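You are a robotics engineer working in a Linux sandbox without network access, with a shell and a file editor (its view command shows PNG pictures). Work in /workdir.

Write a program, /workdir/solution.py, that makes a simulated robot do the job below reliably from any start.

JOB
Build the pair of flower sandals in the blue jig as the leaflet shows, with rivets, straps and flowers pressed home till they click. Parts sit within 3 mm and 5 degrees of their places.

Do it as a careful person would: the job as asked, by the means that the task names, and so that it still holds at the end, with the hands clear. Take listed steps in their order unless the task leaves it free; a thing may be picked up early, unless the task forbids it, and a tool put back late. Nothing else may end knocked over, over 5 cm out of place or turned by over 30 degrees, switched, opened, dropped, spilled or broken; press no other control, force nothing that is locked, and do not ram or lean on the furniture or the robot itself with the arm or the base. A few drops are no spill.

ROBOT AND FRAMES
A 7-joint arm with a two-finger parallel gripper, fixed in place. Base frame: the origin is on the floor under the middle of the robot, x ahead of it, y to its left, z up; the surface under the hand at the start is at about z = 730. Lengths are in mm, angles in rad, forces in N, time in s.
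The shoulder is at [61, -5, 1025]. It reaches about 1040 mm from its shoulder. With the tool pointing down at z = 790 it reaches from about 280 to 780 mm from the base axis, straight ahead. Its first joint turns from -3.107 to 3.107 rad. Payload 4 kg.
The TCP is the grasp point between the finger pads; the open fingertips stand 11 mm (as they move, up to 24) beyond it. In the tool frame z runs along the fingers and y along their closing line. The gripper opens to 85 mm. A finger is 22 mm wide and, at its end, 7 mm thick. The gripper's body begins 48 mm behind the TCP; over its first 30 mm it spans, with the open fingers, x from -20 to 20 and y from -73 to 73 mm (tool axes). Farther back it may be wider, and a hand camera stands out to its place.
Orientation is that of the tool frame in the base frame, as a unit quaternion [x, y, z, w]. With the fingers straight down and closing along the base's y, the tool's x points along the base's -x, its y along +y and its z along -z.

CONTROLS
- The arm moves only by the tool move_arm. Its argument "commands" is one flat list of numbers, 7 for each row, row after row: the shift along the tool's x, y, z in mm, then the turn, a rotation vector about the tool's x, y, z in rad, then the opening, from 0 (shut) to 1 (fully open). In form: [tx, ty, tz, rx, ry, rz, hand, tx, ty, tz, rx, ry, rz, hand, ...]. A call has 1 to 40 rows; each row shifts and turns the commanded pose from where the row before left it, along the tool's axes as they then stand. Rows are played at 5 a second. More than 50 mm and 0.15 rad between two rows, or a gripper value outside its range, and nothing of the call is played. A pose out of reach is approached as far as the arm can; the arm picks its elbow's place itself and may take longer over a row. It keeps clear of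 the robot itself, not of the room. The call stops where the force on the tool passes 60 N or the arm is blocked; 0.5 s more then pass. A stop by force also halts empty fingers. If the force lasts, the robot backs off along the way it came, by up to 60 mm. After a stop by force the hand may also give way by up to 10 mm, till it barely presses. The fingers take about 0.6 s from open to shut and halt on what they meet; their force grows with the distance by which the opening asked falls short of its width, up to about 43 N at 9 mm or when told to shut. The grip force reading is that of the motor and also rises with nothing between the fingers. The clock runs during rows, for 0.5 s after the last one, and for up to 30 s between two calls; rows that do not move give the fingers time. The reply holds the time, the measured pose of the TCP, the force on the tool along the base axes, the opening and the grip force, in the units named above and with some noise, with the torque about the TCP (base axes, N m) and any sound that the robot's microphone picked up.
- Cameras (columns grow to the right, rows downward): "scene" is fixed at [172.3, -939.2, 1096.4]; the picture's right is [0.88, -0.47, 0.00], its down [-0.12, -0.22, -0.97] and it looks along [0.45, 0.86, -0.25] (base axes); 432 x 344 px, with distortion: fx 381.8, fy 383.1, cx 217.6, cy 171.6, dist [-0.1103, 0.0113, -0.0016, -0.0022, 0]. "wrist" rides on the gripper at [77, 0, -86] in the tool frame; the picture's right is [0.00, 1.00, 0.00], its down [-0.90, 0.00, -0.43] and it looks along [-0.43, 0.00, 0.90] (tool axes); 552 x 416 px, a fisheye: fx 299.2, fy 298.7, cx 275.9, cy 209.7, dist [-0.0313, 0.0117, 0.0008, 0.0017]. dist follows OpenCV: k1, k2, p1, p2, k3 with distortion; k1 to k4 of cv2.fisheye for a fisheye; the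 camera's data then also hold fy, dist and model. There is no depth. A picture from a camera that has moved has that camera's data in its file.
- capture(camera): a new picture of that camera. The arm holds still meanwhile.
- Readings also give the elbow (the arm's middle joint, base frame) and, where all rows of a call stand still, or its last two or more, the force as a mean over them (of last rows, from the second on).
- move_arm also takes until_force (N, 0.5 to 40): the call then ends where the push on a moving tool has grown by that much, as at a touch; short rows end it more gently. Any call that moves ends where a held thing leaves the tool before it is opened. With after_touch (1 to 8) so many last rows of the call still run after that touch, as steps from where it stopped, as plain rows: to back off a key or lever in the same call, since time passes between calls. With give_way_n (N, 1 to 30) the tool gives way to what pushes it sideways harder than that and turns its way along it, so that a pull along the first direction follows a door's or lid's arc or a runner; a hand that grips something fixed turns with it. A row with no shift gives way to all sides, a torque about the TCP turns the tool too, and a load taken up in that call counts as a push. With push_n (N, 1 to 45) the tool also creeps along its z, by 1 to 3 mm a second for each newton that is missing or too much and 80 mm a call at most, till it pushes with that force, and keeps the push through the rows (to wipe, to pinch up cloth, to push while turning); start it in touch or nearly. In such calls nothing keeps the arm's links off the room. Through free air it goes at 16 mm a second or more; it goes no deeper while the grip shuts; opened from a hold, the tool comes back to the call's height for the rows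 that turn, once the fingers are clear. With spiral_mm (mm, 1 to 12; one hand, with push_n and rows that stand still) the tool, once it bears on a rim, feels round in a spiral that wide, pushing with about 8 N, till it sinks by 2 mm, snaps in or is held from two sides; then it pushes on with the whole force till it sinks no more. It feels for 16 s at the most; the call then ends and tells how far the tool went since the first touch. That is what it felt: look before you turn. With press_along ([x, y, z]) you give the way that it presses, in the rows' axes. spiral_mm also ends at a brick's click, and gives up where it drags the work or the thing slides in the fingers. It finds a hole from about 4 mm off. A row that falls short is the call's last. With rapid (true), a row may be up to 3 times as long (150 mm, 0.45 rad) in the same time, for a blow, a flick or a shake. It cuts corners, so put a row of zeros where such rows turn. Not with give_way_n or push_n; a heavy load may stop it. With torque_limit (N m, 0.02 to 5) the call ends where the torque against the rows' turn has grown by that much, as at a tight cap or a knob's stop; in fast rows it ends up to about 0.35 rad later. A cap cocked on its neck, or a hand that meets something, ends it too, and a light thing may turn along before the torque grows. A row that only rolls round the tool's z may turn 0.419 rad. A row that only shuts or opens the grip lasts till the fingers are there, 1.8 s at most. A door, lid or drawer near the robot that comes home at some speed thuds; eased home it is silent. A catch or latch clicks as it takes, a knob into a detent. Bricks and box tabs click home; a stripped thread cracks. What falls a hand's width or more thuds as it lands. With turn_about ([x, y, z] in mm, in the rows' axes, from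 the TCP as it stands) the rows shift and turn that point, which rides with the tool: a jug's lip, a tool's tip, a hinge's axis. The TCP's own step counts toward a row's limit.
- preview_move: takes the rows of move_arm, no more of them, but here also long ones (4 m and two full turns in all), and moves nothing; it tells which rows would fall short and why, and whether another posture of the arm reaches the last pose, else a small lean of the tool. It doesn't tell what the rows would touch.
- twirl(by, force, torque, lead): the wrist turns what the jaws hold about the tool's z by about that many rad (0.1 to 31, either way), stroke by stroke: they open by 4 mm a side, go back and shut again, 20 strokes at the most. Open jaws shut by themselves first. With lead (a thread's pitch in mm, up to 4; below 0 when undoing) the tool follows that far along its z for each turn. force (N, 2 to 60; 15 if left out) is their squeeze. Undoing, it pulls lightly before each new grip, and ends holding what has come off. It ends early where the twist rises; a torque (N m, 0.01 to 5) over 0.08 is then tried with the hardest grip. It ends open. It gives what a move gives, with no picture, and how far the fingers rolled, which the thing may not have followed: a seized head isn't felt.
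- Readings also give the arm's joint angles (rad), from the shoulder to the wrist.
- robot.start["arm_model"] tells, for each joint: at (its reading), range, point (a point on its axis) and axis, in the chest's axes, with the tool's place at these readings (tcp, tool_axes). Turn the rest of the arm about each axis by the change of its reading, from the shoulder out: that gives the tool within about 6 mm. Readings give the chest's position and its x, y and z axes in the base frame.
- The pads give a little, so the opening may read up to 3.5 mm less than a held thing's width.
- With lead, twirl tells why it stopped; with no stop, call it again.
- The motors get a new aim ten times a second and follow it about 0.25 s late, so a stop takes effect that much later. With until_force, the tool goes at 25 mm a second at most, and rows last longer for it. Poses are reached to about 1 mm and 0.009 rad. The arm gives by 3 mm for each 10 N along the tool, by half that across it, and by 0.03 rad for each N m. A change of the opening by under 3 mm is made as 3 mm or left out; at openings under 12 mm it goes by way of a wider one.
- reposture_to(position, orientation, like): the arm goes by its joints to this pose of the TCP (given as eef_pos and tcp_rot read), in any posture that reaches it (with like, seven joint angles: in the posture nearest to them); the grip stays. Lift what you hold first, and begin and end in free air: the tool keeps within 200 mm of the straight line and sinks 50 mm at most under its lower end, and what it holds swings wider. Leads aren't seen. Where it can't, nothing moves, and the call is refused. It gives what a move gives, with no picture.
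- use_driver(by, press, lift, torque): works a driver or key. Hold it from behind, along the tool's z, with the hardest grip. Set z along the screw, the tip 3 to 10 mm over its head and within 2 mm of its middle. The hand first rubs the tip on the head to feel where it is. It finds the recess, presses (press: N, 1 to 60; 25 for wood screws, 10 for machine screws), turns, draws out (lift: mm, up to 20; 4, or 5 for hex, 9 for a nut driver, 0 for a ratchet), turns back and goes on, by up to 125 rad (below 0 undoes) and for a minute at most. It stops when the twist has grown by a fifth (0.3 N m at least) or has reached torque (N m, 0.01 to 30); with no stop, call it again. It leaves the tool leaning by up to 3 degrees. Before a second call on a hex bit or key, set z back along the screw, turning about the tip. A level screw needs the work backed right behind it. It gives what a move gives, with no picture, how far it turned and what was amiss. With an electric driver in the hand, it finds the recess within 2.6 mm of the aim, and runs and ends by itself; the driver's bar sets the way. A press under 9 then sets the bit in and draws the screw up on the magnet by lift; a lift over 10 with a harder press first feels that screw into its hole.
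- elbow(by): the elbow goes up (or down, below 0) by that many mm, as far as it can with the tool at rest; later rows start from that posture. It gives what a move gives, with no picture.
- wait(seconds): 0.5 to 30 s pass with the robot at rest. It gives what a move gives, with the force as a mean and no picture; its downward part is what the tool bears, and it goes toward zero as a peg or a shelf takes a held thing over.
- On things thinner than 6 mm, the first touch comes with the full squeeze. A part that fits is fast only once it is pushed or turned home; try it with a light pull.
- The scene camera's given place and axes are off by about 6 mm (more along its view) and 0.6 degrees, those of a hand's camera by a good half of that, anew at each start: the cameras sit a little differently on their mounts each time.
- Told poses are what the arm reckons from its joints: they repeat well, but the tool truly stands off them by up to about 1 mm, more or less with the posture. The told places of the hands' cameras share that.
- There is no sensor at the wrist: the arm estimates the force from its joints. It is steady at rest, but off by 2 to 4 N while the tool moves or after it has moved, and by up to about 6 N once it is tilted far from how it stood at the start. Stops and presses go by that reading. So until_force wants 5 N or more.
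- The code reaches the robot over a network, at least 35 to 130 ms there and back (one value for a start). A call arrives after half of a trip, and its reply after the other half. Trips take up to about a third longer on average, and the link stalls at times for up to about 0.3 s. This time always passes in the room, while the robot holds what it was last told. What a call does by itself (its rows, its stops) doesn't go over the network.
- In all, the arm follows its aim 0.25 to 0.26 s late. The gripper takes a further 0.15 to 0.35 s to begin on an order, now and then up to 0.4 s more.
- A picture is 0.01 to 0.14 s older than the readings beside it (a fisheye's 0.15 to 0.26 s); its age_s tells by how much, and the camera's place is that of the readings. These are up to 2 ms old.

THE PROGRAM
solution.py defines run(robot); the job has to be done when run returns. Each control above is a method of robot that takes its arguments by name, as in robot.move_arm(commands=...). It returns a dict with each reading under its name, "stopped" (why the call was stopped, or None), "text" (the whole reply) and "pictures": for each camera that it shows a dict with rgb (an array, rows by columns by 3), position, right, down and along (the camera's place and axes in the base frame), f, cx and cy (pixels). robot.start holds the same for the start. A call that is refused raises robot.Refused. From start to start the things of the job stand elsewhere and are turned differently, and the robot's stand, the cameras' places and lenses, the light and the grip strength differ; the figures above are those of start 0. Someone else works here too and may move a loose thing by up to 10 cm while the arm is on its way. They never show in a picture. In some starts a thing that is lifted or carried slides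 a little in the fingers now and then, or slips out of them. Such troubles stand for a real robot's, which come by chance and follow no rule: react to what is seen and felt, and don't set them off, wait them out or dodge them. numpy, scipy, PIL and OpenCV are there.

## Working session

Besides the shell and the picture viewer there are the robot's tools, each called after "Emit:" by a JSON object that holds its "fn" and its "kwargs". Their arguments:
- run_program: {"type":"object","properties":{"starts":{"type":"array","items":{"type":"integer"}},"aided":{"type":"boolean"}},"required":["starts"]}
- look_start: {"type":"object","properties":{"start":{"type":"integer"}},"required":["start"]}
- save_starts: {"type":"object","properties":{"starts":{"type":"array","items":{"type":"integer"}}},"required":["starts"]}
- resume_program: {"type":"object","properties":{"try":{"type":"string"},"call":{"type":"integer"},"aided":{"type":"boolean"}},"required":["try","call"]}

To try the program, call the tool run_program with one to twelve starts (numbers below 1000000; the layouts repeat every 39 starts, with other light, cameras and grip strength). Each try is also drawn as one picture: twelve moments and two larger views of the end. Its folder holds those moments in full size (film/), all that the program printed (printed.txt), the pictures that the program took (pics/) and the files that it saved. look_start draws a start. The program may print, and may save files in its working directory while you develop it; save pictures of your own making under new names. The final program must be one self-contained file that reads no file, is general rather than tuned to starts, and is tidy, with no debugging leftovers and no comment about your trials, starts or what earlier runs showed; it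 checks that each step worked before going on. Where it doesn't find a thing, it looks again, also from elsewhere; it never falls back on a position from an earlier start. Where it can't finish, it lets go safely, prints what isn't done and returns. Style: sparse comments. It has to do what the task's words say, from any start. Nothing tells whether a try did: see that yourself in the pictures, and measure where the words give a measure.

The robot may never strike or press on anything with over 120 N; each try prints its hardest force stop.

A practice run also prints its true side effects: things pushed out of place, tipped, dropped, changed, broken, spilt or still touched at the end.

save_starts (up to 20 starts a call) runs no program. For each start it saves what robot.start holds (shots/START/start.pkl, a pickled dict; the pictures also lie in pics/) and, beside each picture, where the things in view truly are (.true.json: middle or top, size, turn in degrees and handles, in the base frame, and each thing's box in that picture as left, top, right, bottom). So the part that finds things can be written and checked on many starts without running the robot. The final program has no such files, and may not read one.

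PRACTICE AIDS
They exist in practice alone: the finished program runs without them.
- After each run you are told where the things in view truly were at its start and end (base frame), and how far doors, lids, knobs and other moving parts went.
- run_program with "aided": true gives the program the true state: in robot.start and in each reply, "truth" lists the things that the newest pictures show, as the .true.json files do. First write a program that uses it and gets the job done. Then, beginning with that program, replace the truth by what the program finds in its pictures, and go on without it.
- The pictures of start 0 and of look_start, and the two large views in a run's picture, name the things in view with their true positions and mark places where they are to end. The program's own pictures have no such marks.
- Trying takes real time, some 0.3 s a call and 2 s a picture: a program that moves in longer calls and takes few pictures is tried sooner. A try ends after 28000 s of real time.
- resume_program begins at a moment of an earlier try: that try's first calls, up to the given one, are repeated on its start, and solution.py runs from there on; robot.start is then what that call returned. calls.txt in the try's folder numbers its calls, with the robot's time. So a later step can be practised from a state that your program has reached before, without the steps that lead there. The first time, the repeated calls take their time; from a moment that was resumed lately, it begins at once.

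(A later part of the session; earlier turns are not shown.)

Emit:
{"fn": "run_program", "kwargs": {"starts": [89,90,91,93,97,99,101,102,103,105,108,114], "aided": false}}

```text
start 89: the program ran to its end; ended at 978 s after 792 calls; force stops 0; side effects: none; picture: runs/040_start89/film.png
truly, at the start (base frame, mm): left outsole middle [685.0, 375.0, 755.0], turned -90.0 degrees; left midsole middle [685.0, 475.0, 743.0], turned -90.0 degrees; left footbed middle [640.0, 563.0, 743.0], turned 104.0 degrees; heel cushion middle [470.0, 260.0, 749.0], turned -90.0 degrees; right outsole middle [685.0, 35.0, 755.0], turned -90.0 degrees; right midsole middle [685.0, -65.0, 743.0], turned -90.0 degrees; right footbed middle [650.0, -163.0, 743.0], turned -105.0 degrees; heel cushion middle [470.0, 150.0, 749.0], turned -90.0 degrees; sole rivet middle [506.0, 216.0, 743.0], turned -31.0 degrees; sole rivet middle [577.0, 22.0, 743.0], turned -76.0 degrees; toe strap middle [556.0, 388.0, 748.0], turned -104.0 degrees; flower button middle [466.0, 416.0, 745.0], turned -73.0 degrees; instep strap middle [441.0, 322.0, 747.0], turned -122.0 degrees; heel strap middle [463.0, 501.0, 747.0], turned 94.0 degrees; sole rivet middle [489.0, 95.0, 743.0], turned 61.0 degrees; sole rivet middle [513.0, 330.0, 743.0], turned 140.0 degrees
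truly, at the end (base frame, mm): left outsole middle [672.0, 252.0, 769.0], turned -91.0 degrees; left midsole middle [672.0, 253.0, 765.0], turned -91.0 degrees; left footbed middle [672.0, 252.0, 773.0], turned -91.0 degrees; heel cushion middle [631.0, 253.0, 779.0], turned 119.0 degrees; right outsole middle [672.0, 158.0, 769.0], turned -89.0 degrees; right midsole middle [671.0, 158.0, 765.0], turned -89.0 degrees; right footbed middle [672.0, 158.0, 773.0], turned -90.0 degrees; heel cushion middle [631.0, 158.0, 779.0], turned -91.0 degrees; sole rivet middle [632.0, 253.0, 785.0], turned -64.0 degrees; sole rivet middle [631.0, 157.0, 785.0], turned -47.0 degrees; toe strap middle [700.0, 250.0, 788.0], turned -91.0 degrees; flower button middle [700.0, 250.0, 809.0], turned -31.0 degrees; instep strap middle [666.0, 255.0, 792.0], turned 89.0 degrees; heel strap middle [625.0, 253.0, 789.0], turned -91.0 degrees; toe strap middle [700.0, 160.0, 788.0], turned -90.0 degrees; flower button middle [700.0, 160.0, 809.0], turned -149.0 degrees
fitted 20 t 978 wall 1872 ['part is not where it was', 'part left fingers']

start 90: the program ran to its end; ended at 924 s after 738 calls; force stops 0; side effects: none; picture: runs/040_start90/film.png
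truly, at the start (base frame, mm): left outsole middle [635.0, 375.0, 755.0], turned -90.0 degrees; left midsole middle [635.0, 475.0, 743.0], turned -90.0 degrees; left footbed middle [647.0, 635.0, 743.0], turned -1.0 degrees; heel cushion middle [420.0, 260.0, 749.0], turned -90.0 degrees; right outsole middle [635.0, 35.0, 755.0], turned -90.0 degrees; right midsole middle [635.0, -65.0, 743.0], turned -90.0 degrees; right footbed middle [635.0, -165.0, 743.0], turned -90.0 degrees; heel cushion middle [420.0, 150.0, 749.0], turned -90.0 degrees; sole rivet middle [465.0, 48.0, 743.0], turned -35.0 degrees; sole rivet middle [495.0, 241.0, 743.0], turned 96.0 degrees; toe strap middle [441.0, 365.0, 748.0], turned 96.0 degrees; flower button middle [436.0, 452.0, 745.0], turned 140.0 degrees; instep strap middle [375.0, 214.0, 747.0], turned -111.0 degrees; heel strap middle [454.0, 631.0, 747.0], turned -179.0 degrees; sole rivet middle [483.0, 122.0, 743.0], turned 69.0 degrees; sole rivet middle [449.0, 93.0, 743.0], turned -19.0 degrees
truly, at the end (base frame, mm): left outsole middle [622.0, 252.0, 769.0], turned -91.0 degrees; left midsole middle [622.0, 253.0, 765.0], turned -91.0 degrees; left footbed middle [622.0, 253.0, 773.0], turned -91.0 degrees; heel cushion middle [581.0, 253.0, 779.0], turned -63.0 degrees; right outsole middle [622.0, 158.0, 769.0], turned -90.0 degrees; right midsole middle [622.0, 158.0, 765.0], turned -90.0 degrees; right footbed middle [622.0, 159.0, 773.0], turned -90.0 degrees; heel cushion middle [581.0, 158.0, 779.0], turned -94.0 degrees; sole rivet middle [581.0, 253.0, 785.0], turned 62.0 degrees; toe strap middle [650.0, 160.0, 788.0], turned -90.0 degrees; flower button middle [649.0, 251.0, 809.0], turned 30.0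 degrees; instep strap middle [616.0, 255.0, 792.0], turned -91.0 degrees; heel strap middle [575.0, 253.0, 789.0], turned -91.0 degrees; sole rivet middle [581.0, 158.0, 785.0], turned 39.0 degrees; toe strap middle [649.0, 251.0, 788.0], turned -91.0 degrees; flower button middle [650.0, 160.0, 809.0], turned -29.0 degrees
fitted 20 t 924 wall 1783 []

start 91: the program ran to its end; ended at 921 s after 721 calls; force stops 0; side effects: none; picture: runs/040_start91/film.png
truly, at the start (base frame, mm): left outsole middle [685.0, 225.0, 755.0], turned -90.0 degrees; left midsole middle [685.0, 325.0, 743.0], turned -90.0 degrees; left footbed middle [702.0, 484.0, 743.0], turned -99.0 degrees; heel cushion middle [470.0, 110.0, 749.0], turned -90.0 degrees; right outsole middle [685.0, -115.0, 755.0], turned -90.0 degrees; right midsole middle [685.0, -215.0, 743.0], turned -90.0 degrees; right footbed middle [744.0, -377.0, 743.0], turned -144.0 degrees; heel cushion middle [470.0, 0.0, 749.0], turned -90.0 degrees; sole rivet middle [590.0, 235.0, 743.0], turned -124.0 degrees; sole rivet middle [490.0, 63.0, 743.0], turned 65.0 degrees; toe strap middle [523.0, 206.0, 748.0], turned 83.0 degrees; flower button middle [516.0, 288.0, 745.0], turned 1.0 degrees; instep strap middle [584.0, 292.0, 747.0], turned 43.0 degrees; heel strap middle [523.0, 488.0, 747.0], turned 106.0 degrees; sole rivet middle [517.0, 28.0, 743.0], turned -173.0 degrees; sole rivet middle [525.0, 61.0, 743.0], turned 87.0 degrees
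truly, at the end (base frame, mm): left outsole middle [672.0, 102.0, 769.0], turned -91.0 degrees; left midsole middle [672.0, 102.0, 765.0], turned -91.0 degrees; left footbed middle [672.0, 103.0, 773.0], turned -91.0 degrees; heel cushion middle [631.0, 103.0, 779.0], turned 116.0 degrees; right outsole middle [671.0, 9.0, 769.0], turned -90.0 degrees; right midsole middle [671.0, 9.0, 765.0], turned -90.0 degrees; right footbed middle [672.0, 9.0, 773.0], turned -90.0 degrees; heel cushion middle [631.0, 9.0, 779.0], turned -120.0 degrees; toe strap middle [700.0, 101.0, 788.0], turned -91.0 degrees; flower button middle [700.0, 101.0, 809.0], turned -91.0 degrees; instep strap middle [666.0, 105.0, 792.0], turned -91.0 degrees; heel strap middle [625.0, 104.0, 789.0], turned -91.0 degrees; sole rivet middle [631.0, 9.0, 785.0], turned 130.0 degrees; sole rivet middle [631.0, 103.0, 785.0], turned 58.0 degrees; toe strap middle [699.0, 11.0, 788.0], turned -90.0 degrees; flower button middle [699.0, 11.0, 809.0], turned -90.0 degrees
fitted 20 t 920 wall 1848 []

start 93: the program ran to its end; ended at 923 s after 715 calls; force stops 0; side effects: none; picture: runs/040_start93/film.png
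truly, at the start (base frame, mm): left outsole middle [585.0, 225.0, 755.0], turned -90.0 degrees; left midsole middle [585.0, 325.0, 743.0], turned -90.0 degrees; left footbed middle [630.0, 442.0, 743.0], turned -135.0 degrees; heel cushion middle [370.0, 110.0, 749.0], turned -90.0 degrees; right outsole middle [585.0, -115.0, 755.0], turned -90.0 degrees; right midsole middle [585.0, -215.0, 743.0], turned -90.0 degrees; right footbed middle [465.0, -406.0, 741.0], turned -161.0 degrees; heel cushion middle [370.0, 0.0, 749.0], turned -90.0 degrees; sole rivet middle [411.0, 177.0, 743.0], turned -115.0 degrees; sole rivet middle [411.0, -67.0, 743.0], turned -92.0 degrees; toe strap middle [474.0, 246.0, 748.0], turned -29.0 degrees; flower button middle [325.0, 60.0, 745.0], turned -67.0 degrees; instep strap middle [435.0, 331.0, 747.0], turned 148.0 degrees; heel strap middle [539.0, 487.0, 746.0], turned 58.0 degrees; sole rivet middle [463.0, 200.0, 743.0], turned 93.0 degrees; sole rivet middle [398.0, 63.0, 743.0], turned -165.0 degrees
truly, at the end (base frame, mm): left outsole middle [571.0, 102.0, 769.0], turned -90.0 degrees; left midsole middle [572.0, 102.0, 765.0], turned -90.0 degrees; left footbed middle [572.0, 102.0, 773.0], turned -90.0 degrees; heel cushion middle [531.0, 102.0, 779.0], turned -92.0 degrees; right outsole middle [571.0, 9.0, 769.0], turned -90.0 degrees; right midsole middle [572.0, 8.0, 765.0], turned -90.0 degrees; right footbed middle [572.0, 9.0, 773.0], turned -90.0 degrees; heel cushion middle [531.0, 8.0, 779.0], turned -29.0 degrees; sole rivet middle [531.0, 9.0, 785.0], turned 60.0 degrees; toe strap middle [599.0, 101.0, 788.0], turned -90.0 degrees; flower button middle [599.0, 101.0, 809.0], turned -30.0 degrees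; instep strap middle [565.0, 104.0, 792.0], turned -90.0 degrees; heel strap middle [525.0, 9.0, 789.0], turned -90.0 degrees; sole rivet middle [531.0, 102.0, 785.0], turned 63.0 degrees; toe strap middle [599.0, 10.0, 788.0], turned -90.0 degrees; flower button middle [599.0, 10.0, 809.0], turned 89.0 degrees
fitted 20 t 922 wall 1751 []

start 97: the program ran to its end; ended at 951 s after 713 calls; force stops 0; side effects: none; picture: runs/040_start97/film.png
truly, at the start (base frame, mm): left outsole middle [685.0, 275.0, 755.0], turned -90.0 degrees; left midsole middle [654.0, 375.0, 743.0], turned -90.0 degrees; left footbed middle [492.0, 520.0, 743.0], turned 159.0 degrees; heel cushion middle [470.0, 160.0, 749.0], turned -90.0 degrees; right outsole middle [685.0, -65.0, 755.0], turned -90.0 degrees; right midsole middle [723.0, -162.0, 743.0], turned -91.0 degrees; right footbed middle [700.0, -312.0, 743.0], turned -2.0 degrees; heel cushion middle [470.0, 50.0, 749.0], turned -90.0 degrees; sole rivet middle [528.0, 190.0, 743.0], turned -164.0 degrees; sole rivet middle [520.0, 27.0, 743.0], turned -164.0 degrees; toe strap middle [497.0, 302.0, 748.0], turned -121.0 degrees; flower button middle [487.0, 367.0, 745.0], turned 101.0 degrees; instep strap middle [549.0, 329.0, 747.0], turned -92.0 degrees; heel strap middle [658.0, 565.0, 743.0], turned 5.0 degrees; sole rivet middle [517.0, 104.0, 743.0], turned 108.0 degrees; sole rivet middle [536.0, -8.0, 743.0], turned -153.0 degrees
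truly, at the end (base frame, mm): left outsole middle [671.0, 152.0, 769.0], turned -90.0 degrees; left midsole middle [671.0, 153.0, 765.0], turned -90.0 degrees; left footbed middle [671.0, 153.0, 773.0], turned -90.0 degrees; heel cushion middle [631.0, 152.0, 779.0], turned -110.0 degrees; right outsole middle [671.0, 58.0, 769.0], turned -90.0 degrees; right midsole middle [672.0, 59.0, 765.0], turned -90.0 degrees; right footbed middle [672.0, 59.0, 773.0], turned -90.0 degrees; heel cushion middle [631.0, 58.0, 779.0], turned -117.0 degrees; sole rivet middle [630.0, 153.0, 785.0], turned 166.0 degrees; sole rivet middle [631.0, 58.0, 785.0], turned 165.0 degrees; toe strap middle [698.0, 151.0, 788.0], turned -90.0 degrees; flower button middle [698.0, 151.0, 809.0], turned 30.0 degrees; instep strap middle [664.0, 155.0, 792.0], turned -90.0 degrees; heel strap middle [625.0, 59.0, 789.0], turned -90.0 degrees; toe strap middle [700.0, 60.0, 788.0], turned -90.0 degrees; flower button middle [700.0, 60.0, 809.0], turned -150.0 degrees
fitted 20 t 951 wall 1833 []

start 99: the program ran to its end; ended at 1197 s after 889 calls; force stops 0; side effects: none; picture: runs/040_start99/film.png
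truly, at the start (base frame, mm): left outsole middle [635.0, 175.0, 755.0], turned -90.0 degrees; left midsole middle [635.0, 275.0, 743.0], turned -90.0 degrees; left footbed middle [621.0, 445.0, 743.0], turned -24.0 degrees; heel cushion middle [420.0, 60.0, 749.0], turned -90.0 degrees; right outsole middle [635.0, -165.0, 755.0], turned -90.0 degrees; right midsole middle [669.0, -258.0, 743.0], turned 94.0 degrees; right footbed middle [564.0, -412.0, 743.0], turned -78.0 degrees; heel cushion middle [420.0, -50.0, 749.0], turned -90.0 degrees; sole rivet middle [438.0, -169.0, 743.0], turned -113.0 degrees; sole rivet middle [447.0, 214.0, 743.0], turned -27.0 degrees; toe strap middle [499.0, 138.0, 748.0], turned -17.0 degrees; flower button middle [453.0, 268.0, 745.0], turned -29.0 degrees; instep strap middle [407.0, 252.0, 747.0], turned 104.0 degrees; heel strap middle [534.0, 416.0, 747.0], turned 92.0 degrees; sole rivet middle [427.0, -6.0, 743.0], turned 153.0 degrees; sole rivet middle [497.0, -45.0, 743.0], turned -119.0 degrees
truly, at the end (base frame, mm): left outsole middle [622.0, 52.0, 769.0], turned -91.0 degrees; left midsole middle [622.0, 53.0, 765.0], turned -91.0 degrees; left footbed middle [622.0, 53.0, 773.0], turned -91.0 degrees; heel cushion middle [582.0, 53.0, 779.0], turned -90.0 degrees; right outsole middle [642.0, -225.0, 767.0], turned -61.0 degrees; right midsole middle [646.0, -224.0, 767.0], turned -61.0 degrees; right footbed middle [638.0, -226.0, 767.0], turned -57.0 degrees; heel cushion middle [622.0, -188.0, 761.0], turned -64.0 degrees; sole rivet middle [638.0, -260.0, 770.0], turned -74.0 degrees; toe strap middle [650.0, 51.0, 788.0], turned -91.0 degrees; flower button middle [453.0, 268.0, 745.0], turned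 -29.0 degrees; instep strap middle [616.0, 55.0, 792.0], turned 89.0 degrees; heel strap middle [611.0, -185.0, 761.0], turned -57.0 degrees; sole rivet middle [616.0, -190.0, 762.0], turned 104.0 degrees; sole rivet middle [581.0, 53.0, 785.0], turned -117.0 degrees; toe strap middle [650.0, -42.0, 772.0], turned -91.0 degrees
Stopped: dev limit. Not done: right toe strap, left flower, right flower.
fitted 17 t 1197 wall 2162 ['part did not go home', 'part did not go home', 'part did not go home', 'part is not where it was', 'part did not go home']

start 101: the program ran to its end; ended at 1186 s after 986 calls; force stops 0; side effects: none; picture: runs/040_start101/film.png
truly, at the start (base frame, mm): left outsole middle [635.0, 225.0, 755.0], turned -90.0 degrees; left midsole middle [635.0, 325.0, 743.0], turned -90.0 degrees; left footbed middle [639.0, 473.0, 743.0], turned -54.0 degrees; heel cushion middle [420.0, 110.0, 749.0], turned -90.0 degrees; right outsole middle [635.0, -115.0, 755.0], turned -90.0 degrees; right midsole middle [635.0, -215.0, 743.0], turned -90.0 degrees; right footbed middle [647.0, -396.0, 742.0], turned -44.0 degrees; heel cushion middle [420.0, 0.0, 749.0], turned -90.0 degrees; sole rivet middle [443.0, 216.0, 743.0], turned -88.0 degrees; sole rivet middle [730.0, 22.0, 743.0], turned -99.0 degrees; toe strap middle [478.0, -12.0, 748.0], turned -57.0 degrees; flower button middle [537.0, 317.0, 745.0], turned 44.0 degrees; instep strap middle [454.0, 319.0, 747.0], turned 146.0 degrees; heel strap middle [511.0, 398.0, 747.0], turned -60.0 degrees; sole rivet middle [445.0, 44.0, 743.0], turned 168.0 degrees; sole rivet middle [427.0, 171.0, 743.0], turned -139.0 degrees
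truly, at the end (base frame, mm): left outsole middle [622.0, 102.0, 769.0], turned -90.0 degrees; left midsole middle [622.0, 101.0, 765.0], turned -90.0 degrees; left footbed middle [622.0, 102.0, 773.0], turned -90.0 degrees; heel cushion middle [582.0, 102.0, 779.0], turned -152.0 degrees; right outsole middle [622.0, 8.0, 769.0], turned -90.0 degrees; right midsole middle [622.0, 8.0, 765.0], turned -91.0 degrees; right footbed middle [622.0, 8.0, 773.0], turned -91.0 degrees; heel cushion middle [582.0, 9.0, 779.0], turned -115.0 degrees; sole rivet middle [582.0, 8.0, 787.0], turned 80.0 degrees; toe strap middle [650.0, 100.0, 788.0], turned -90.0 degrees; flower button middle [650.0, 100.0, 809.0], turned 31.0 degrees; instep strap middle [616.0, 104.0, 792.0], turned -90.0 degrees; heel strap middle [575.0, 102.0, 789.0], turned -90.0 degrees; sole rivet middle [581.0, 102.0, 785.0], turned 109.0 degrees; toe strap middle [650.0, 9.0, 788.0], turned 89.0 degrees; flower button middle [650.0, 9.0, 809.0], turned 149.0 degrees
fitted 20 t 1186 wall 2455 []

start 102: the program ran to its end; ended at 1091 s after 838 calls; force stops 0; side effects: none; picture: runs/040_start102/film.png
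truly, at the start (base frame, mm): left outsole middle [685.0, 275.0, 755.0], turned -90.0 degrees; left midsole middle [685.0, 375.0, 743.0], turned -90.0 degrees; left footbed middle [712.0, 495.0, 743.0], turned -63.0 degrees; heel cushion middle [470.0, 160.0, 749.0], turned -90.0 degrees; right outsole middle [685.0, -65.0, 755.0], turned -90.0 degrees; right midsole middle [516.0, -155.0, 743.0], turned -176.0 degrees; right footbed middle [739.0, -335.0, 743.0], turned -46.0 degrees; heel cushion middle [470.0, 50.0, 749.0], turned -90.0 degrees; sole rivet middle [580.0, 252.0, 743.0], turned -74.0 degrees; sole rivet middle [480.0, -34.0, 743.0], turned -75.0 degrees; toe strap middle [481.0, 227.0, 748.0], turned -107.0 degrees; flower button middle [433.0, 305.0, 745.0], turned -152.0 degrees; instep strap middle [496.0, 373.0, 747.0], turned 52.0 degrees; heel strap middle [554.0, 565.0, 741.0], turned -91.0 degrees; sole rivet middle [782.0, 173.0, 743.0], turned 106.0 degrees; sole rivet middle [513.0, 283.0, 743.0], turned 17.0 degrees
truly, at the end (base frame, mm): left outsole middle [671.0, 153.0, 769.0], turned -90.0 degrees; left midsole middle [671.0, 153.0, 765.0], turned -90.0 degrees; left footbed middle [672.0, 153.0, 773.0], turned -90.0 degrees; heel cushion middle [631.0, 153.0, 779.0], turned -90.0 degrees; right outsole middle [672.0, 58.0, 769.0], turned -90.0 degrees; right midsole middle [672.0, 58.0, 765.0], turned -89.0 degrees; right footbed middle [672.0, 59.0, 773.0], turned -90.0 degrees; heel cushion middle [631.0, 58.0, 779.0], turned 30.0 degrees; sole rivet middle [631.0, 153.0, 785.0], turned -77.0 degrees; sole rivet middle [631.0, 58.0, 785.0], turned -101.0 degrees; toe strap middle [700.0, 60.0, 788.0], turned -90.0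 degrees; flower button middle [699.0, 152.0, 809.0], turned 91.0 degrees; instep strap middle [665.0, 155.0, 792.0], turned 90.0 degrees; heel strap middle [624.0, 153.0, 789.0], turned -90.0 degrees; toe strap middle [699.0, 152.0, 788.0], turned -90.0 degrees; flower button middle [700.0, 60.0, 809.0], turned 31.0 degrees
fitted 20 t 1091 wall 2087 ['fingers did not close on part', 'part is not where it was']

start 103: the program ran to its end; ended at 937 s after 717 calls; force stops 0; side effects: none; picture: runs/040_start103/film.png
truly, at the start (base frame, mm): left outsole middle [685.0, 225.0, 755.0], turned -90.0 degrees; left midsole middle [685.0, 325.0, 743.0], turned -90.0 degrees; left footbed middle [504.0, 511.0, 741.0], turned -57.0 degrees; heel cushion middle [470.0, 110.0, 749.0], turned -90.0 degrees; right outsole middle [685.0, -115.0, 755.0], turned -90.0 degrees; right midsole middle [685.0, -215.0, 743.0], turned -90.0 degrees; right footbed middle [556.0, -380.0, 743.0], turned 172.0 degrees; heel cushion middle [470.0, 0.0, 749.0], turned -90.0 degrees; sole rivet middle [479.0, 69.0, 743.0], turned -178.0 degrees; sole rivet middle [585.0, 256.0, 743.0], turned 153.0 degrees; toe strap middle [538.0, 203.0, 748.0], turned -62.0 degrees; flower button middle [557.0, 327.0, 745.0], turned -138.0 degrees; instep strap middle [437.0, 285.0, 747.0], turned -126.0 degrees; heel strap middle [691.0, 508.0, 741.0], turned 117.0 degrees; sole rivet middle [487.0, 38.0, 743.0], turned 164.0 degrees; sole rivet middle [553.0, -134.0, 743.0], turned 92.0 degrees
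truly, at the end (base frame, mm): left outsole middle [670.0, 102.0, 769.0], turned -89.0 degrees; left midsole middle [671.0, 102.0, 765.0], turned -89.0 degrees; left footbed middle [671.0, 103.0, 773.0], turned -89.0 degrees; heel cushion middle [630.0, 102.0, 779.0], turned -27.0 degrees; right outsole middle [671.0, 9.0, 769.0], turned -91.0 degrees; right midsole middle [672.0, 9.0, 765.0], turned -91.0 degrees; right footbed middle [672.0, 9.0, 773.0], turned -91.0 degrees; heel cushion middle [631.0, 9.0, 779.0], turned -91.0 degrees; sole rivet middle [630.0, 102.0, 785.0], turned -57.0 degrees; toe strap middle [698.0, 102.0, 788.0], turned -89.0 degrees; flower button middle [698.0, 102.0, 809.0], turned -89.0 degrees; instep strap middle [664.0, 105.0, 792.0], turned -89.0 degrees; heel strap middle [625.0, 10.0, 789.0], turned -91.0 degrees; sole rivet middle [631.0, 9.0, 785.0], turned 105.0 degrees; toe strap middle [700.0, 10.0, 788.0], turned -91.0 degrees; flower button middle [700.0, 10.0, 809.0], turned -90.0 degrees
fitted 20 t 937 wall 1822 []

start 105: the program ran to its end; ended at 901 s after 707 calls; force stops 0; side effects: none; picture: runs/040_start105/film.png
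truly, at the start (base frame, mm): left outsole middle [635.0, 325.0, 755.0], turned -90.0 degrees; left midsole middle [635.0, 425.0, 743.0], turned -90.0 degrees; left footbed middle [611.0, 576.0, 743.0], turned -58.0 degrees; heel cushion middle [420.0, 210.0, 749.0], turned -90.0 degrees; right outsole middle [635.0, -15.0, 755.0], turned -90.0 degrees; right midsole middle [635.0, -115.0, 743.0], turned -90.0 degrees; right footbed middle [557.0, -306.0, 740.0], turned 91.0 degrees; heel cushion middle [420.0, 100.0, 749.0], turned -90.0 degrees; sole rivet middle [477.0, 263.0, 743.0], turned -140.0 degrees; sole rivet middle [502.0, 51.0, 743.0], turned 7.0 degrees; toe strap middle [505.0, 325.0, 758.0], turned -90.0 degrees; flower button middle [430.0, 407.0, 745.0], turned 72.0 degrees; instep strap middle [394.0, 362.0, 747.0], turned 145.0 degrees; heel strap middle [446.0, 616.0, 741.0], turned 157.0 degrees; sole rivet middle [426.0, 142.0, 743.0], turned -143.0 degrees; sole rivet middle [545.0, 10.0, 743.0], turned 158.0 degrees
truly, at the end (base frame, mm): left outsole middle [621.0, 202.0, 769.0], turned -91.0 degrees; left midsole middle [622.0, 203.0, 765.0], turned -91.0 degrees; left footbed middle [622.0, 202.0, 773.0], turned -91.0 degrees; heel cushion middle [581.0, 203.0, 779.0], turned 117.0 degrees; right outsole middle [621.0, 109.0, 769.0], turned -90.0 degrees; right midsole middle [621.0, 109.0, 765.0], turned -90.0 degrees; right footbed middle [621.0, 110.0, 773.0], turned -90.0 degrees; heel cushion middle [581.0, 109.0, 779.0], turned -118.0 degrees; sole rivet middle [581.0, 203.0, 785.0], turned -139.0 degrees; sole rivet middle [581.0, 109.0, 785.0], turned 6.0 degrees; toe strap middle [649.0, 200.0, 788.0], turned -92.0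 degrees; flower button middle [649.0, 200.0, 809.0], turned -91.0 degrees; instep strap middle [616.0, 205.0, 792.0], turned -92.0 degrees; heel strap middle [574.0, 109.0, 789.0], turned -90.0 degrees; toe strap middle [649.0, 111.0, 788.0], turned -90.0 degrees; flower button middle [649.0, 111.0, 809.0], turned -151.0 degrees
fitted 20 t 901 wall 1735 ['part is not where it was']

start 108: the program ran to its end; ended at 1853 s after 1222 calls; force stops 0; side effects: none; picture: runs/040_start108/film.png
truly, at the start (base frame, mm): left outsole middle [735.0, 275.0, 755.0], turned -90.0 degrees; left midsole middle [735.0, 375.0, 743.0], turned -90.0 degrees; left footbed middle [642.0, 577.0, 740.0], turned 176.0 degrees; heel cushion middle [520.0, 160.0, 749.0], turned -90.0 degrees; right outsole middle [735.0, -65.0, 755.0], turned -90.0 degrees; right midsole middle [751.0, -169.0, 743.0], turned -85.0 degrees; right footbed middle [684.0, -326.0, 743.0], turned -165.0 degrees; heel cushion middle [520.0, 50.0, 749.0], turned -90.0 degrees; sole rivet middle [558.0, 83.0, 743.0], turned 68.0 degrees; toe strap middle [600.0, 228.0, 748.0], turned 134.0 degrees; flower button middle [473.0, 126.0, 745.0], turned 57.0 degrees; instep strap middle [462.0, 333.0, 743.0], turned -145.0 degrees; heel strap middle [528.0, 438.0, 747.0], turned -19.0 degrees; sole rivet middle [557.0, -102.0, 743.0], turned -78.0 degrees; sole rivet middle [592.0, 51.0, 743.0], turned 158.0 degrees; toe strap middle [586.0, -40.0, 748.0], turned -141.0 degrees
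truly, at the end (base frame, mm): left outsole middle [721.0, 152.0, 769.0], turned -90.0 degrees; left midsole middle [721.0, 153.0, 765.0], turned -91.0 degrees; left footbed middle [721.0, 153.0, 773.0], turned -91.0 degrees; heel cushion middle [681.0, 153.0, 779.0], turned 118.0 degrees; right outsole middle [720.0, 59.0, 769.0], turned -90.0 degrees; right midsole middle [720.0, 59.0, 765.0], turned -90.0 degrees; right footbed middle [721.0, 59.0, 773.0], turned -90.0 degrees; heel cushion middle [680.0, 59.0, 779.0], turned -144.0 degrees; sole rivet middle [754.0, 59.0, 781.0], turned 95.0 degrees; sole rivet middle [680.0, 59.0, 785.0], turned 38.0 degrees; toe strap middle [749.0, 151.0, 788.0], turned 89.0 degrees; flower button middle [473.0, 126.0, 745.0], turned 57.0 degrees; instep strap middle [714.0, 57.0, 792.0], turned -89.0 degrees; heel strap middle [674.0, 154.0, 789.0], turned -91.0 degrees; sole rivet middle [681.0, 153.0, 785.0], turned 119.0 degrees; toe strap middle [521.0, -38.0, 756.0], turned -67.0 degrees
Stopped: no toe strap was found. Not done: right toe strap, left flower, right flower.
fitted 17 t 1852 wall 2808 ['part left fingers', 'part left fingers']

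start 114: the program ran to its end; ended at 977 s after 751 calls; force stops 0; side effects: none; picture: runs/040_start114/film.png
truly, at the start (base frame, mm): left outsole middle [585.0, 325.0, 755.0], turned -90.0 degrees; left midsole middle [585.0, 425.0, 743.0], turned -90.0 degrees; left footbed middle [618.0, 533.0, 743.0], turned 106.0 degrees; heel cushion middle [370.0, 210.0, 749.0], turned -90.0 degrees; right outsole middle [560.0, -11.0, 755.0], turned 91.0 degrees; right midsole middle [585.0, -115.0, 743.0], turned -90.0 degrees; right footbed middle [612.0, -246.0, 743.0], turned 179.0 degrees; heel cushion middle [370.0, 100.0, 749.0], turned -90.0 degrees; sole rivet middle [376.0, 46.0, 743.0], turned -71.0 degrees; sole rivet middle [413.0, 85.0, 743.0], turned 14.0 degrees; toe strap middle [490.0, 339.0, 748.0], turned 88.0 degrees; flower button middle [475.0, 419.0, 745.0], turned 153.0 degrees; instep strap middle [322.0, 322.0, 747.0], turned -26.0 degrees; heel strap middle [434.0, 611.0, 741.0], turned -145.0 degrees; sole rivet middle [682.0, 243.0, 743.0], turned -129.0 degrees; sole rivet middle [391.0, 140.0, 743.0], turned 97.0 degrees
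truly, at the end (base frame, mm): left outsole middle [571.0, 202.0, 769.0], turned -91.0 degrees; left midsole middle [572.0, 202.0, 765.0], turned -91.0 degrees; left footbed middle [572.0, 202.0, 773.0], turned -91.0 degrees; heel cushion middle [532.0, 203.0, 779.0], turned -58.0 degrees; right outsole middle [571.0, 108.0, 769.0], turned -89.0 degrees; right midsole middle [572.0, 108.0, 765.0], turned -89.0 degrees; right footbed middle [572.0, 108.0, 773.0], turned -89.0 degrees; heel cushion middle [532.0, 107.0, 779.0], turned -111.0 degrees; sole rivet middle [531.0, 107.0, 785.0], turned -47.0 degrees; toe strap middle [600.0, 200.0, 788.0], turned -91.0 degrees; flower button middle [600.0, 200.0, 809.0], turned -150.0 degrees; instep strap middle [566.0, 204.0, 792.0], turned -91.0 degrees; heel strap middle [525.0, 203.0, 789.0], turned -91.0 degrees; sole rivet middle [531.0, 203.0, 785.0], turned 65.0 degrees; toe strap middle [599.0, 110.0, 788.0], turned -89.0 degrees; flower button middle [599.0, 110.0, 809.0], turned 32.0 degrees
fitted 20 t 977 wall 1813 ['part left fingers', 'part left fingers']
```

```bash
cd /workdir; grep -n "TROUBLE" runs/040_start99/log.txt; awk '/STEP right instep/,/STEP left toe/' runs/040_start99/log.txt | grep -v "settle" | cut -c1-190 | head -70
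```

```text
302: 837 c644  TROUBLE the part did not go home [649. -37. 791.]
333: 932 c709  TROUBLE the part did not go home [651. -37. 788.]
361:1041 c783  TROUBLE the part did not go home [650. -38. 783.]
375:1116 c827  TROUBLE the part is not where it was [ 589. -178.  758.]
393:1165 c867  TROUBLE the part did not go home [650. -38. 784.]
 626 c492 == STEP right instep strap q [-0.1  0.8 -0.3  1.3  0.2  1.1 -0.3] wall 1190
 626 c492  pick ('instep strap', 0) stage [ 394.3 -255.8  764.4] yaw 26 pitch -37 w38 g8 -> [ 548.8 -273.   762.7] yaw -120 pitch 50
 636 c498   refit v83 ('instep strap', 0) 0.51 [ 372.3 -266.4  745.1] y-166.5 t85.8 moved [-1.4 -1.1 -0.3] [-1.1 -1.3  0.4] 
 639 c500   lower f8 left 0.1  F[ 2.2 -0.7 -1.3] xy[-0.1  0.4] w53.7
 640 c501   grip 38.1 of 37.6 f23 off [-0.1  0.3  0.1] [ 0.1 -0.3  0.5]
 648 c505   held v84 True 0.47 0.49 0.49 0.49 0.49 0.34 0.38 0.47 [-0.  -1.  -0.2] [ 0.7 -0.8  0.5] 
 651 c507   lower f8 left 7.7 STOP F[ 1.4 -1.4 -0.2] xy[0.2 0.7] w38.1
 653 c509  pick ('instep strap', 0) final [ 540.3 -287.6  769.2] yaw 60 pitch 0 w38 g8 -> [615.5 -42.4 799.6] yaw 0 pitch 0
 664 c515   refit v86 ('instep strap', 0) 0.55 [ 540.7 -285.3  739.3] y61.0 t0.1 moved [0.4 2.3 0.3] [-0.1  0.   0.8] 
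 666 c517   lower f6 left -0.7  F[ 1.4 -1.2 -0.1] xy[-0.7 -0.4] w53.2
 668 c518   grip 37.6 of 37.6 f23 off [ 0.7  0.4 -0.6] [-0.1 -0.2 -0.1]
 674 c523   held v87 True 0.44 0.45 0.36 0.45 0.32 0.40 0.38 0.44 [-1.2 -1.  -0.2] [-0.2 -1.   0.4] 
 674 c523   work v87 0.62/0.47 [ 0.9 -0.2 -0.3] [-0.  -0.1 -0. ] 0.72/0.58 [-0.3  0.9  0.2] [-0.  -0.1 -0.5]
 678 c526   lower f6 left 5.9 STOP F[ 0.  -0.6  0.5] xy[-0.2 -0.2] w37.6
 682 c530   work v88 0.62/0.58 [-0.2  0.1 -0.1] [ 0.  -0.1  0.1] 0.63/0.73 [-0.   0.2  0.2] [ 0.  -0.  -0.1]
 682 c530   seated True 0.52/0.89 [1.5 4.1 0.9 1.6] 
 688 c534   lower f6 left 8.6 STOP F[ 1.1 -1.7  0.6] xy[ 0.5 -0.3] w0.0
 690 c537       ! move_arm ['heard: snap']
 692 c538   pushed [-2.1 -1.3 22. ] height 0.4 then [ 0.8 -0.6  0.8] snaps 1 w 0.0 27.0
 693 c539   press 47 met True snaps 1
 693 c539 == STEP left toe strap q [-0.2  0.8 -0.2  1.3  0.2  1.1 -0.1] wall 1315
```

```bash
cd /workdir && awk '/STEP right rivet/{n++} n==1' runs/040_start101/log.txt | grep -v settle | cut -c1-170 | head -24; grep -n "pop" runs/040_start*/log.txt | cut -c1-150; echo; awk '/STEP right toe/,0' runs/040_start108/log.txt | cut -c1-170 | head -14
```

```text
 352 c278 == STEP right rivet q [ 0.2  0.7  0.1  1.5 -0.1  0.9 -0.1] wall 647
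 352 c278  pick ('rivet', 0) final [725.3  22.2 764.1] yaw 180 pitch -0 w16 g8 -> [584.4   8.2 806.6] yaw 1 pitch 0
 364 c284   refit v56 ('rivet', 0) 0.76 [729.7  22.  739.6] y1.2 t0.0 moved [ 0.3 -0.5  0.9] [-0.7  0.3  1.2] 
 364 c284   REPLAN
 364 c284  pick ('rivet', 0) final [719.4  21.8 765.5] yaw -179 pitch -15 w16 g8 -> [590.6   8.3 807.1] yaw 1 pitch -15
 370 c290   refit v58 ('rivet', 0) 0.80 [730.2  22.3 739.1] y-0.1 t0.0 moved [ 0.6  0.2 -0.5] [-0.  -0.  -1.3] 
 373 c292   lower f6 left -0.6  F[-0.9 -0.7  1.1] xy[-0.3  0. ] w32.0
 374 c293   grip 15.6 of 15.9 f21 off [-0.3 -0.2  0.3] [ 0.1 -0.1  0.4]
 383 c297   held v59 True 0.66 [-0.3 -0.3 -0.1] [-0.1 -0.6  0.6] 
 383 c297   work v59 0.69/0.42 [ 0.8 -0.2  0.1] [ 0.2 -0.  -0.1] 0.77/0.84 [-0.2  0.1  0.3] [ 0.  -0.1  0.1]
 389 c304   lower f6 left 5.8 STOP F[-0.2  1.9  1.6] xy[-1.2 -0.2] w15.6
 392 c308   work v60 0.64/0.47 [-0.1 -0.2 -0.3] [ 0.1 -0.   0. ] 0.72/0.93 [ 0.1 -0.3  0.3] [ 0.  -0.1  0. ]
 392 c308   seated True 0.84/1.00 [0.4 2.1 1.5 0. ] 
 400 c314   lower f6 left 8.4 STOP F[ 0.4 -1.1  1.2] xy[-0.1 -0. ] w0.0
 401 c316       ! move_arm ['heard: snap']
 402 c317   pushed [-1.  -0.7 15.9] height 0.1 then [-0.9 -0.6  2.1] snaps 1 w 0.0 34.3
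 404 c318   press 47 met True snaps 1
 404 c318 == STEP left rivet q [-0.   0.7 -0.1  1.5  0.   0.9 -0. ] wall 743
 404 c318  pick ('rivet', 0) final [426.4 171.3 763.9] yaw -0 pitch 1 w16 g8 -> [655.  101.6 802.4] yaw 0 pitch 0
 410 c324   refit v62 ('rivet', 0) 0.83 [425.8 171.3 738.8] y-1.0 t0.0 moved [-1.  -0.   0.3] [-0.   0.9 -1. ] 
 413 c326   lower f6 left 0.1  F[0.3 0.1 0.3] xy[-0.6 -0.6] w32.0
 414 c327   grip 16.0 of 15.9 f22 off [ 0.5 -0.3  0. ] [-0.3 -0.   0.3]
 419 c331   held v63 True 0.64 [-0.4 -0.  -0.2] [-0.  -0.3 -0.2] 
 419 c331   work v63 0.67/0.49 [0.  0.6 0.6] [ 0.3 -0.2 -0.1] 0.57/0.43 [-0.4  0.   0.1] [-0.   0.1  0. ]
runs/040_start101/log.txt:277: 763 c590       ! move_arm ['the forearm leant on something, up to 61 N', 'heard: pop, pop', 'hardest press of base, tru
runs/040_start89/log.txt:192: 540 c442       ! move_arm ['heard: pop']
runs/040_start89/log.txt:194: 542 c444       ! move_arm ['heard: pop']

 873 c670 == STEP right toe strap q [ 0.1  1.2 -0.5  0.4  0.5  1.6 -0.3] wall 1662
 873 c670  pick ('toe strap', 0) stage [583.  -34.9 761.9] yaw -51 pitch 48 w49 g8 -> [564.9 -29.5 763.8] yaw 90 pitch -40
 885 c676   refit v113 ('toe strap', 0) 0.71 [598.5 -53.9 746.9] y-51.6 t85.9 moved [-0.1 -0.   0.7] [ 1.4  1.4 -0.7] 
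 887 c678   lower f8 left 0.3  F[0.4 1.8 3.9] xy[-1.  -0.5] w64.8
 888 c679   grip 49.2 of 49.1 f30 off [-0.1 -1.4  0.4] [0.5 0.2 0.2]
 889 c681       ! move_arm ['stopped in row 10: the held thing left the tool; the commanded pose is now the measured one']
 894 c682  TROUBLE the part left the fingers [534. -34. 781.]
 906 c693 stock v114 ('toe strap', 0) gone [] new [] missing [('toe strap', 0)]
 940 c717 stock v117 ALL gone [] new [] missing [('toe strap', 0)]
 995 c741 stock v125 ALL gone [] new [] missing [('toe strap', 0)]
1047 c765 stock v133 ALL gone [] new [] missing [('toe strap', 0)]
1087 c774 stock v141 ('toe strap', 0) gone [] new [] missing [('toe strap', 0)]
1101 c783 stock v144 ('toe strap', 0) gone [] new [] missing [('toe strap', 0)]
1115 c792 stock v147 ('toe strap', 0) gone [] new [] missing [('toe strap', 0)]
```

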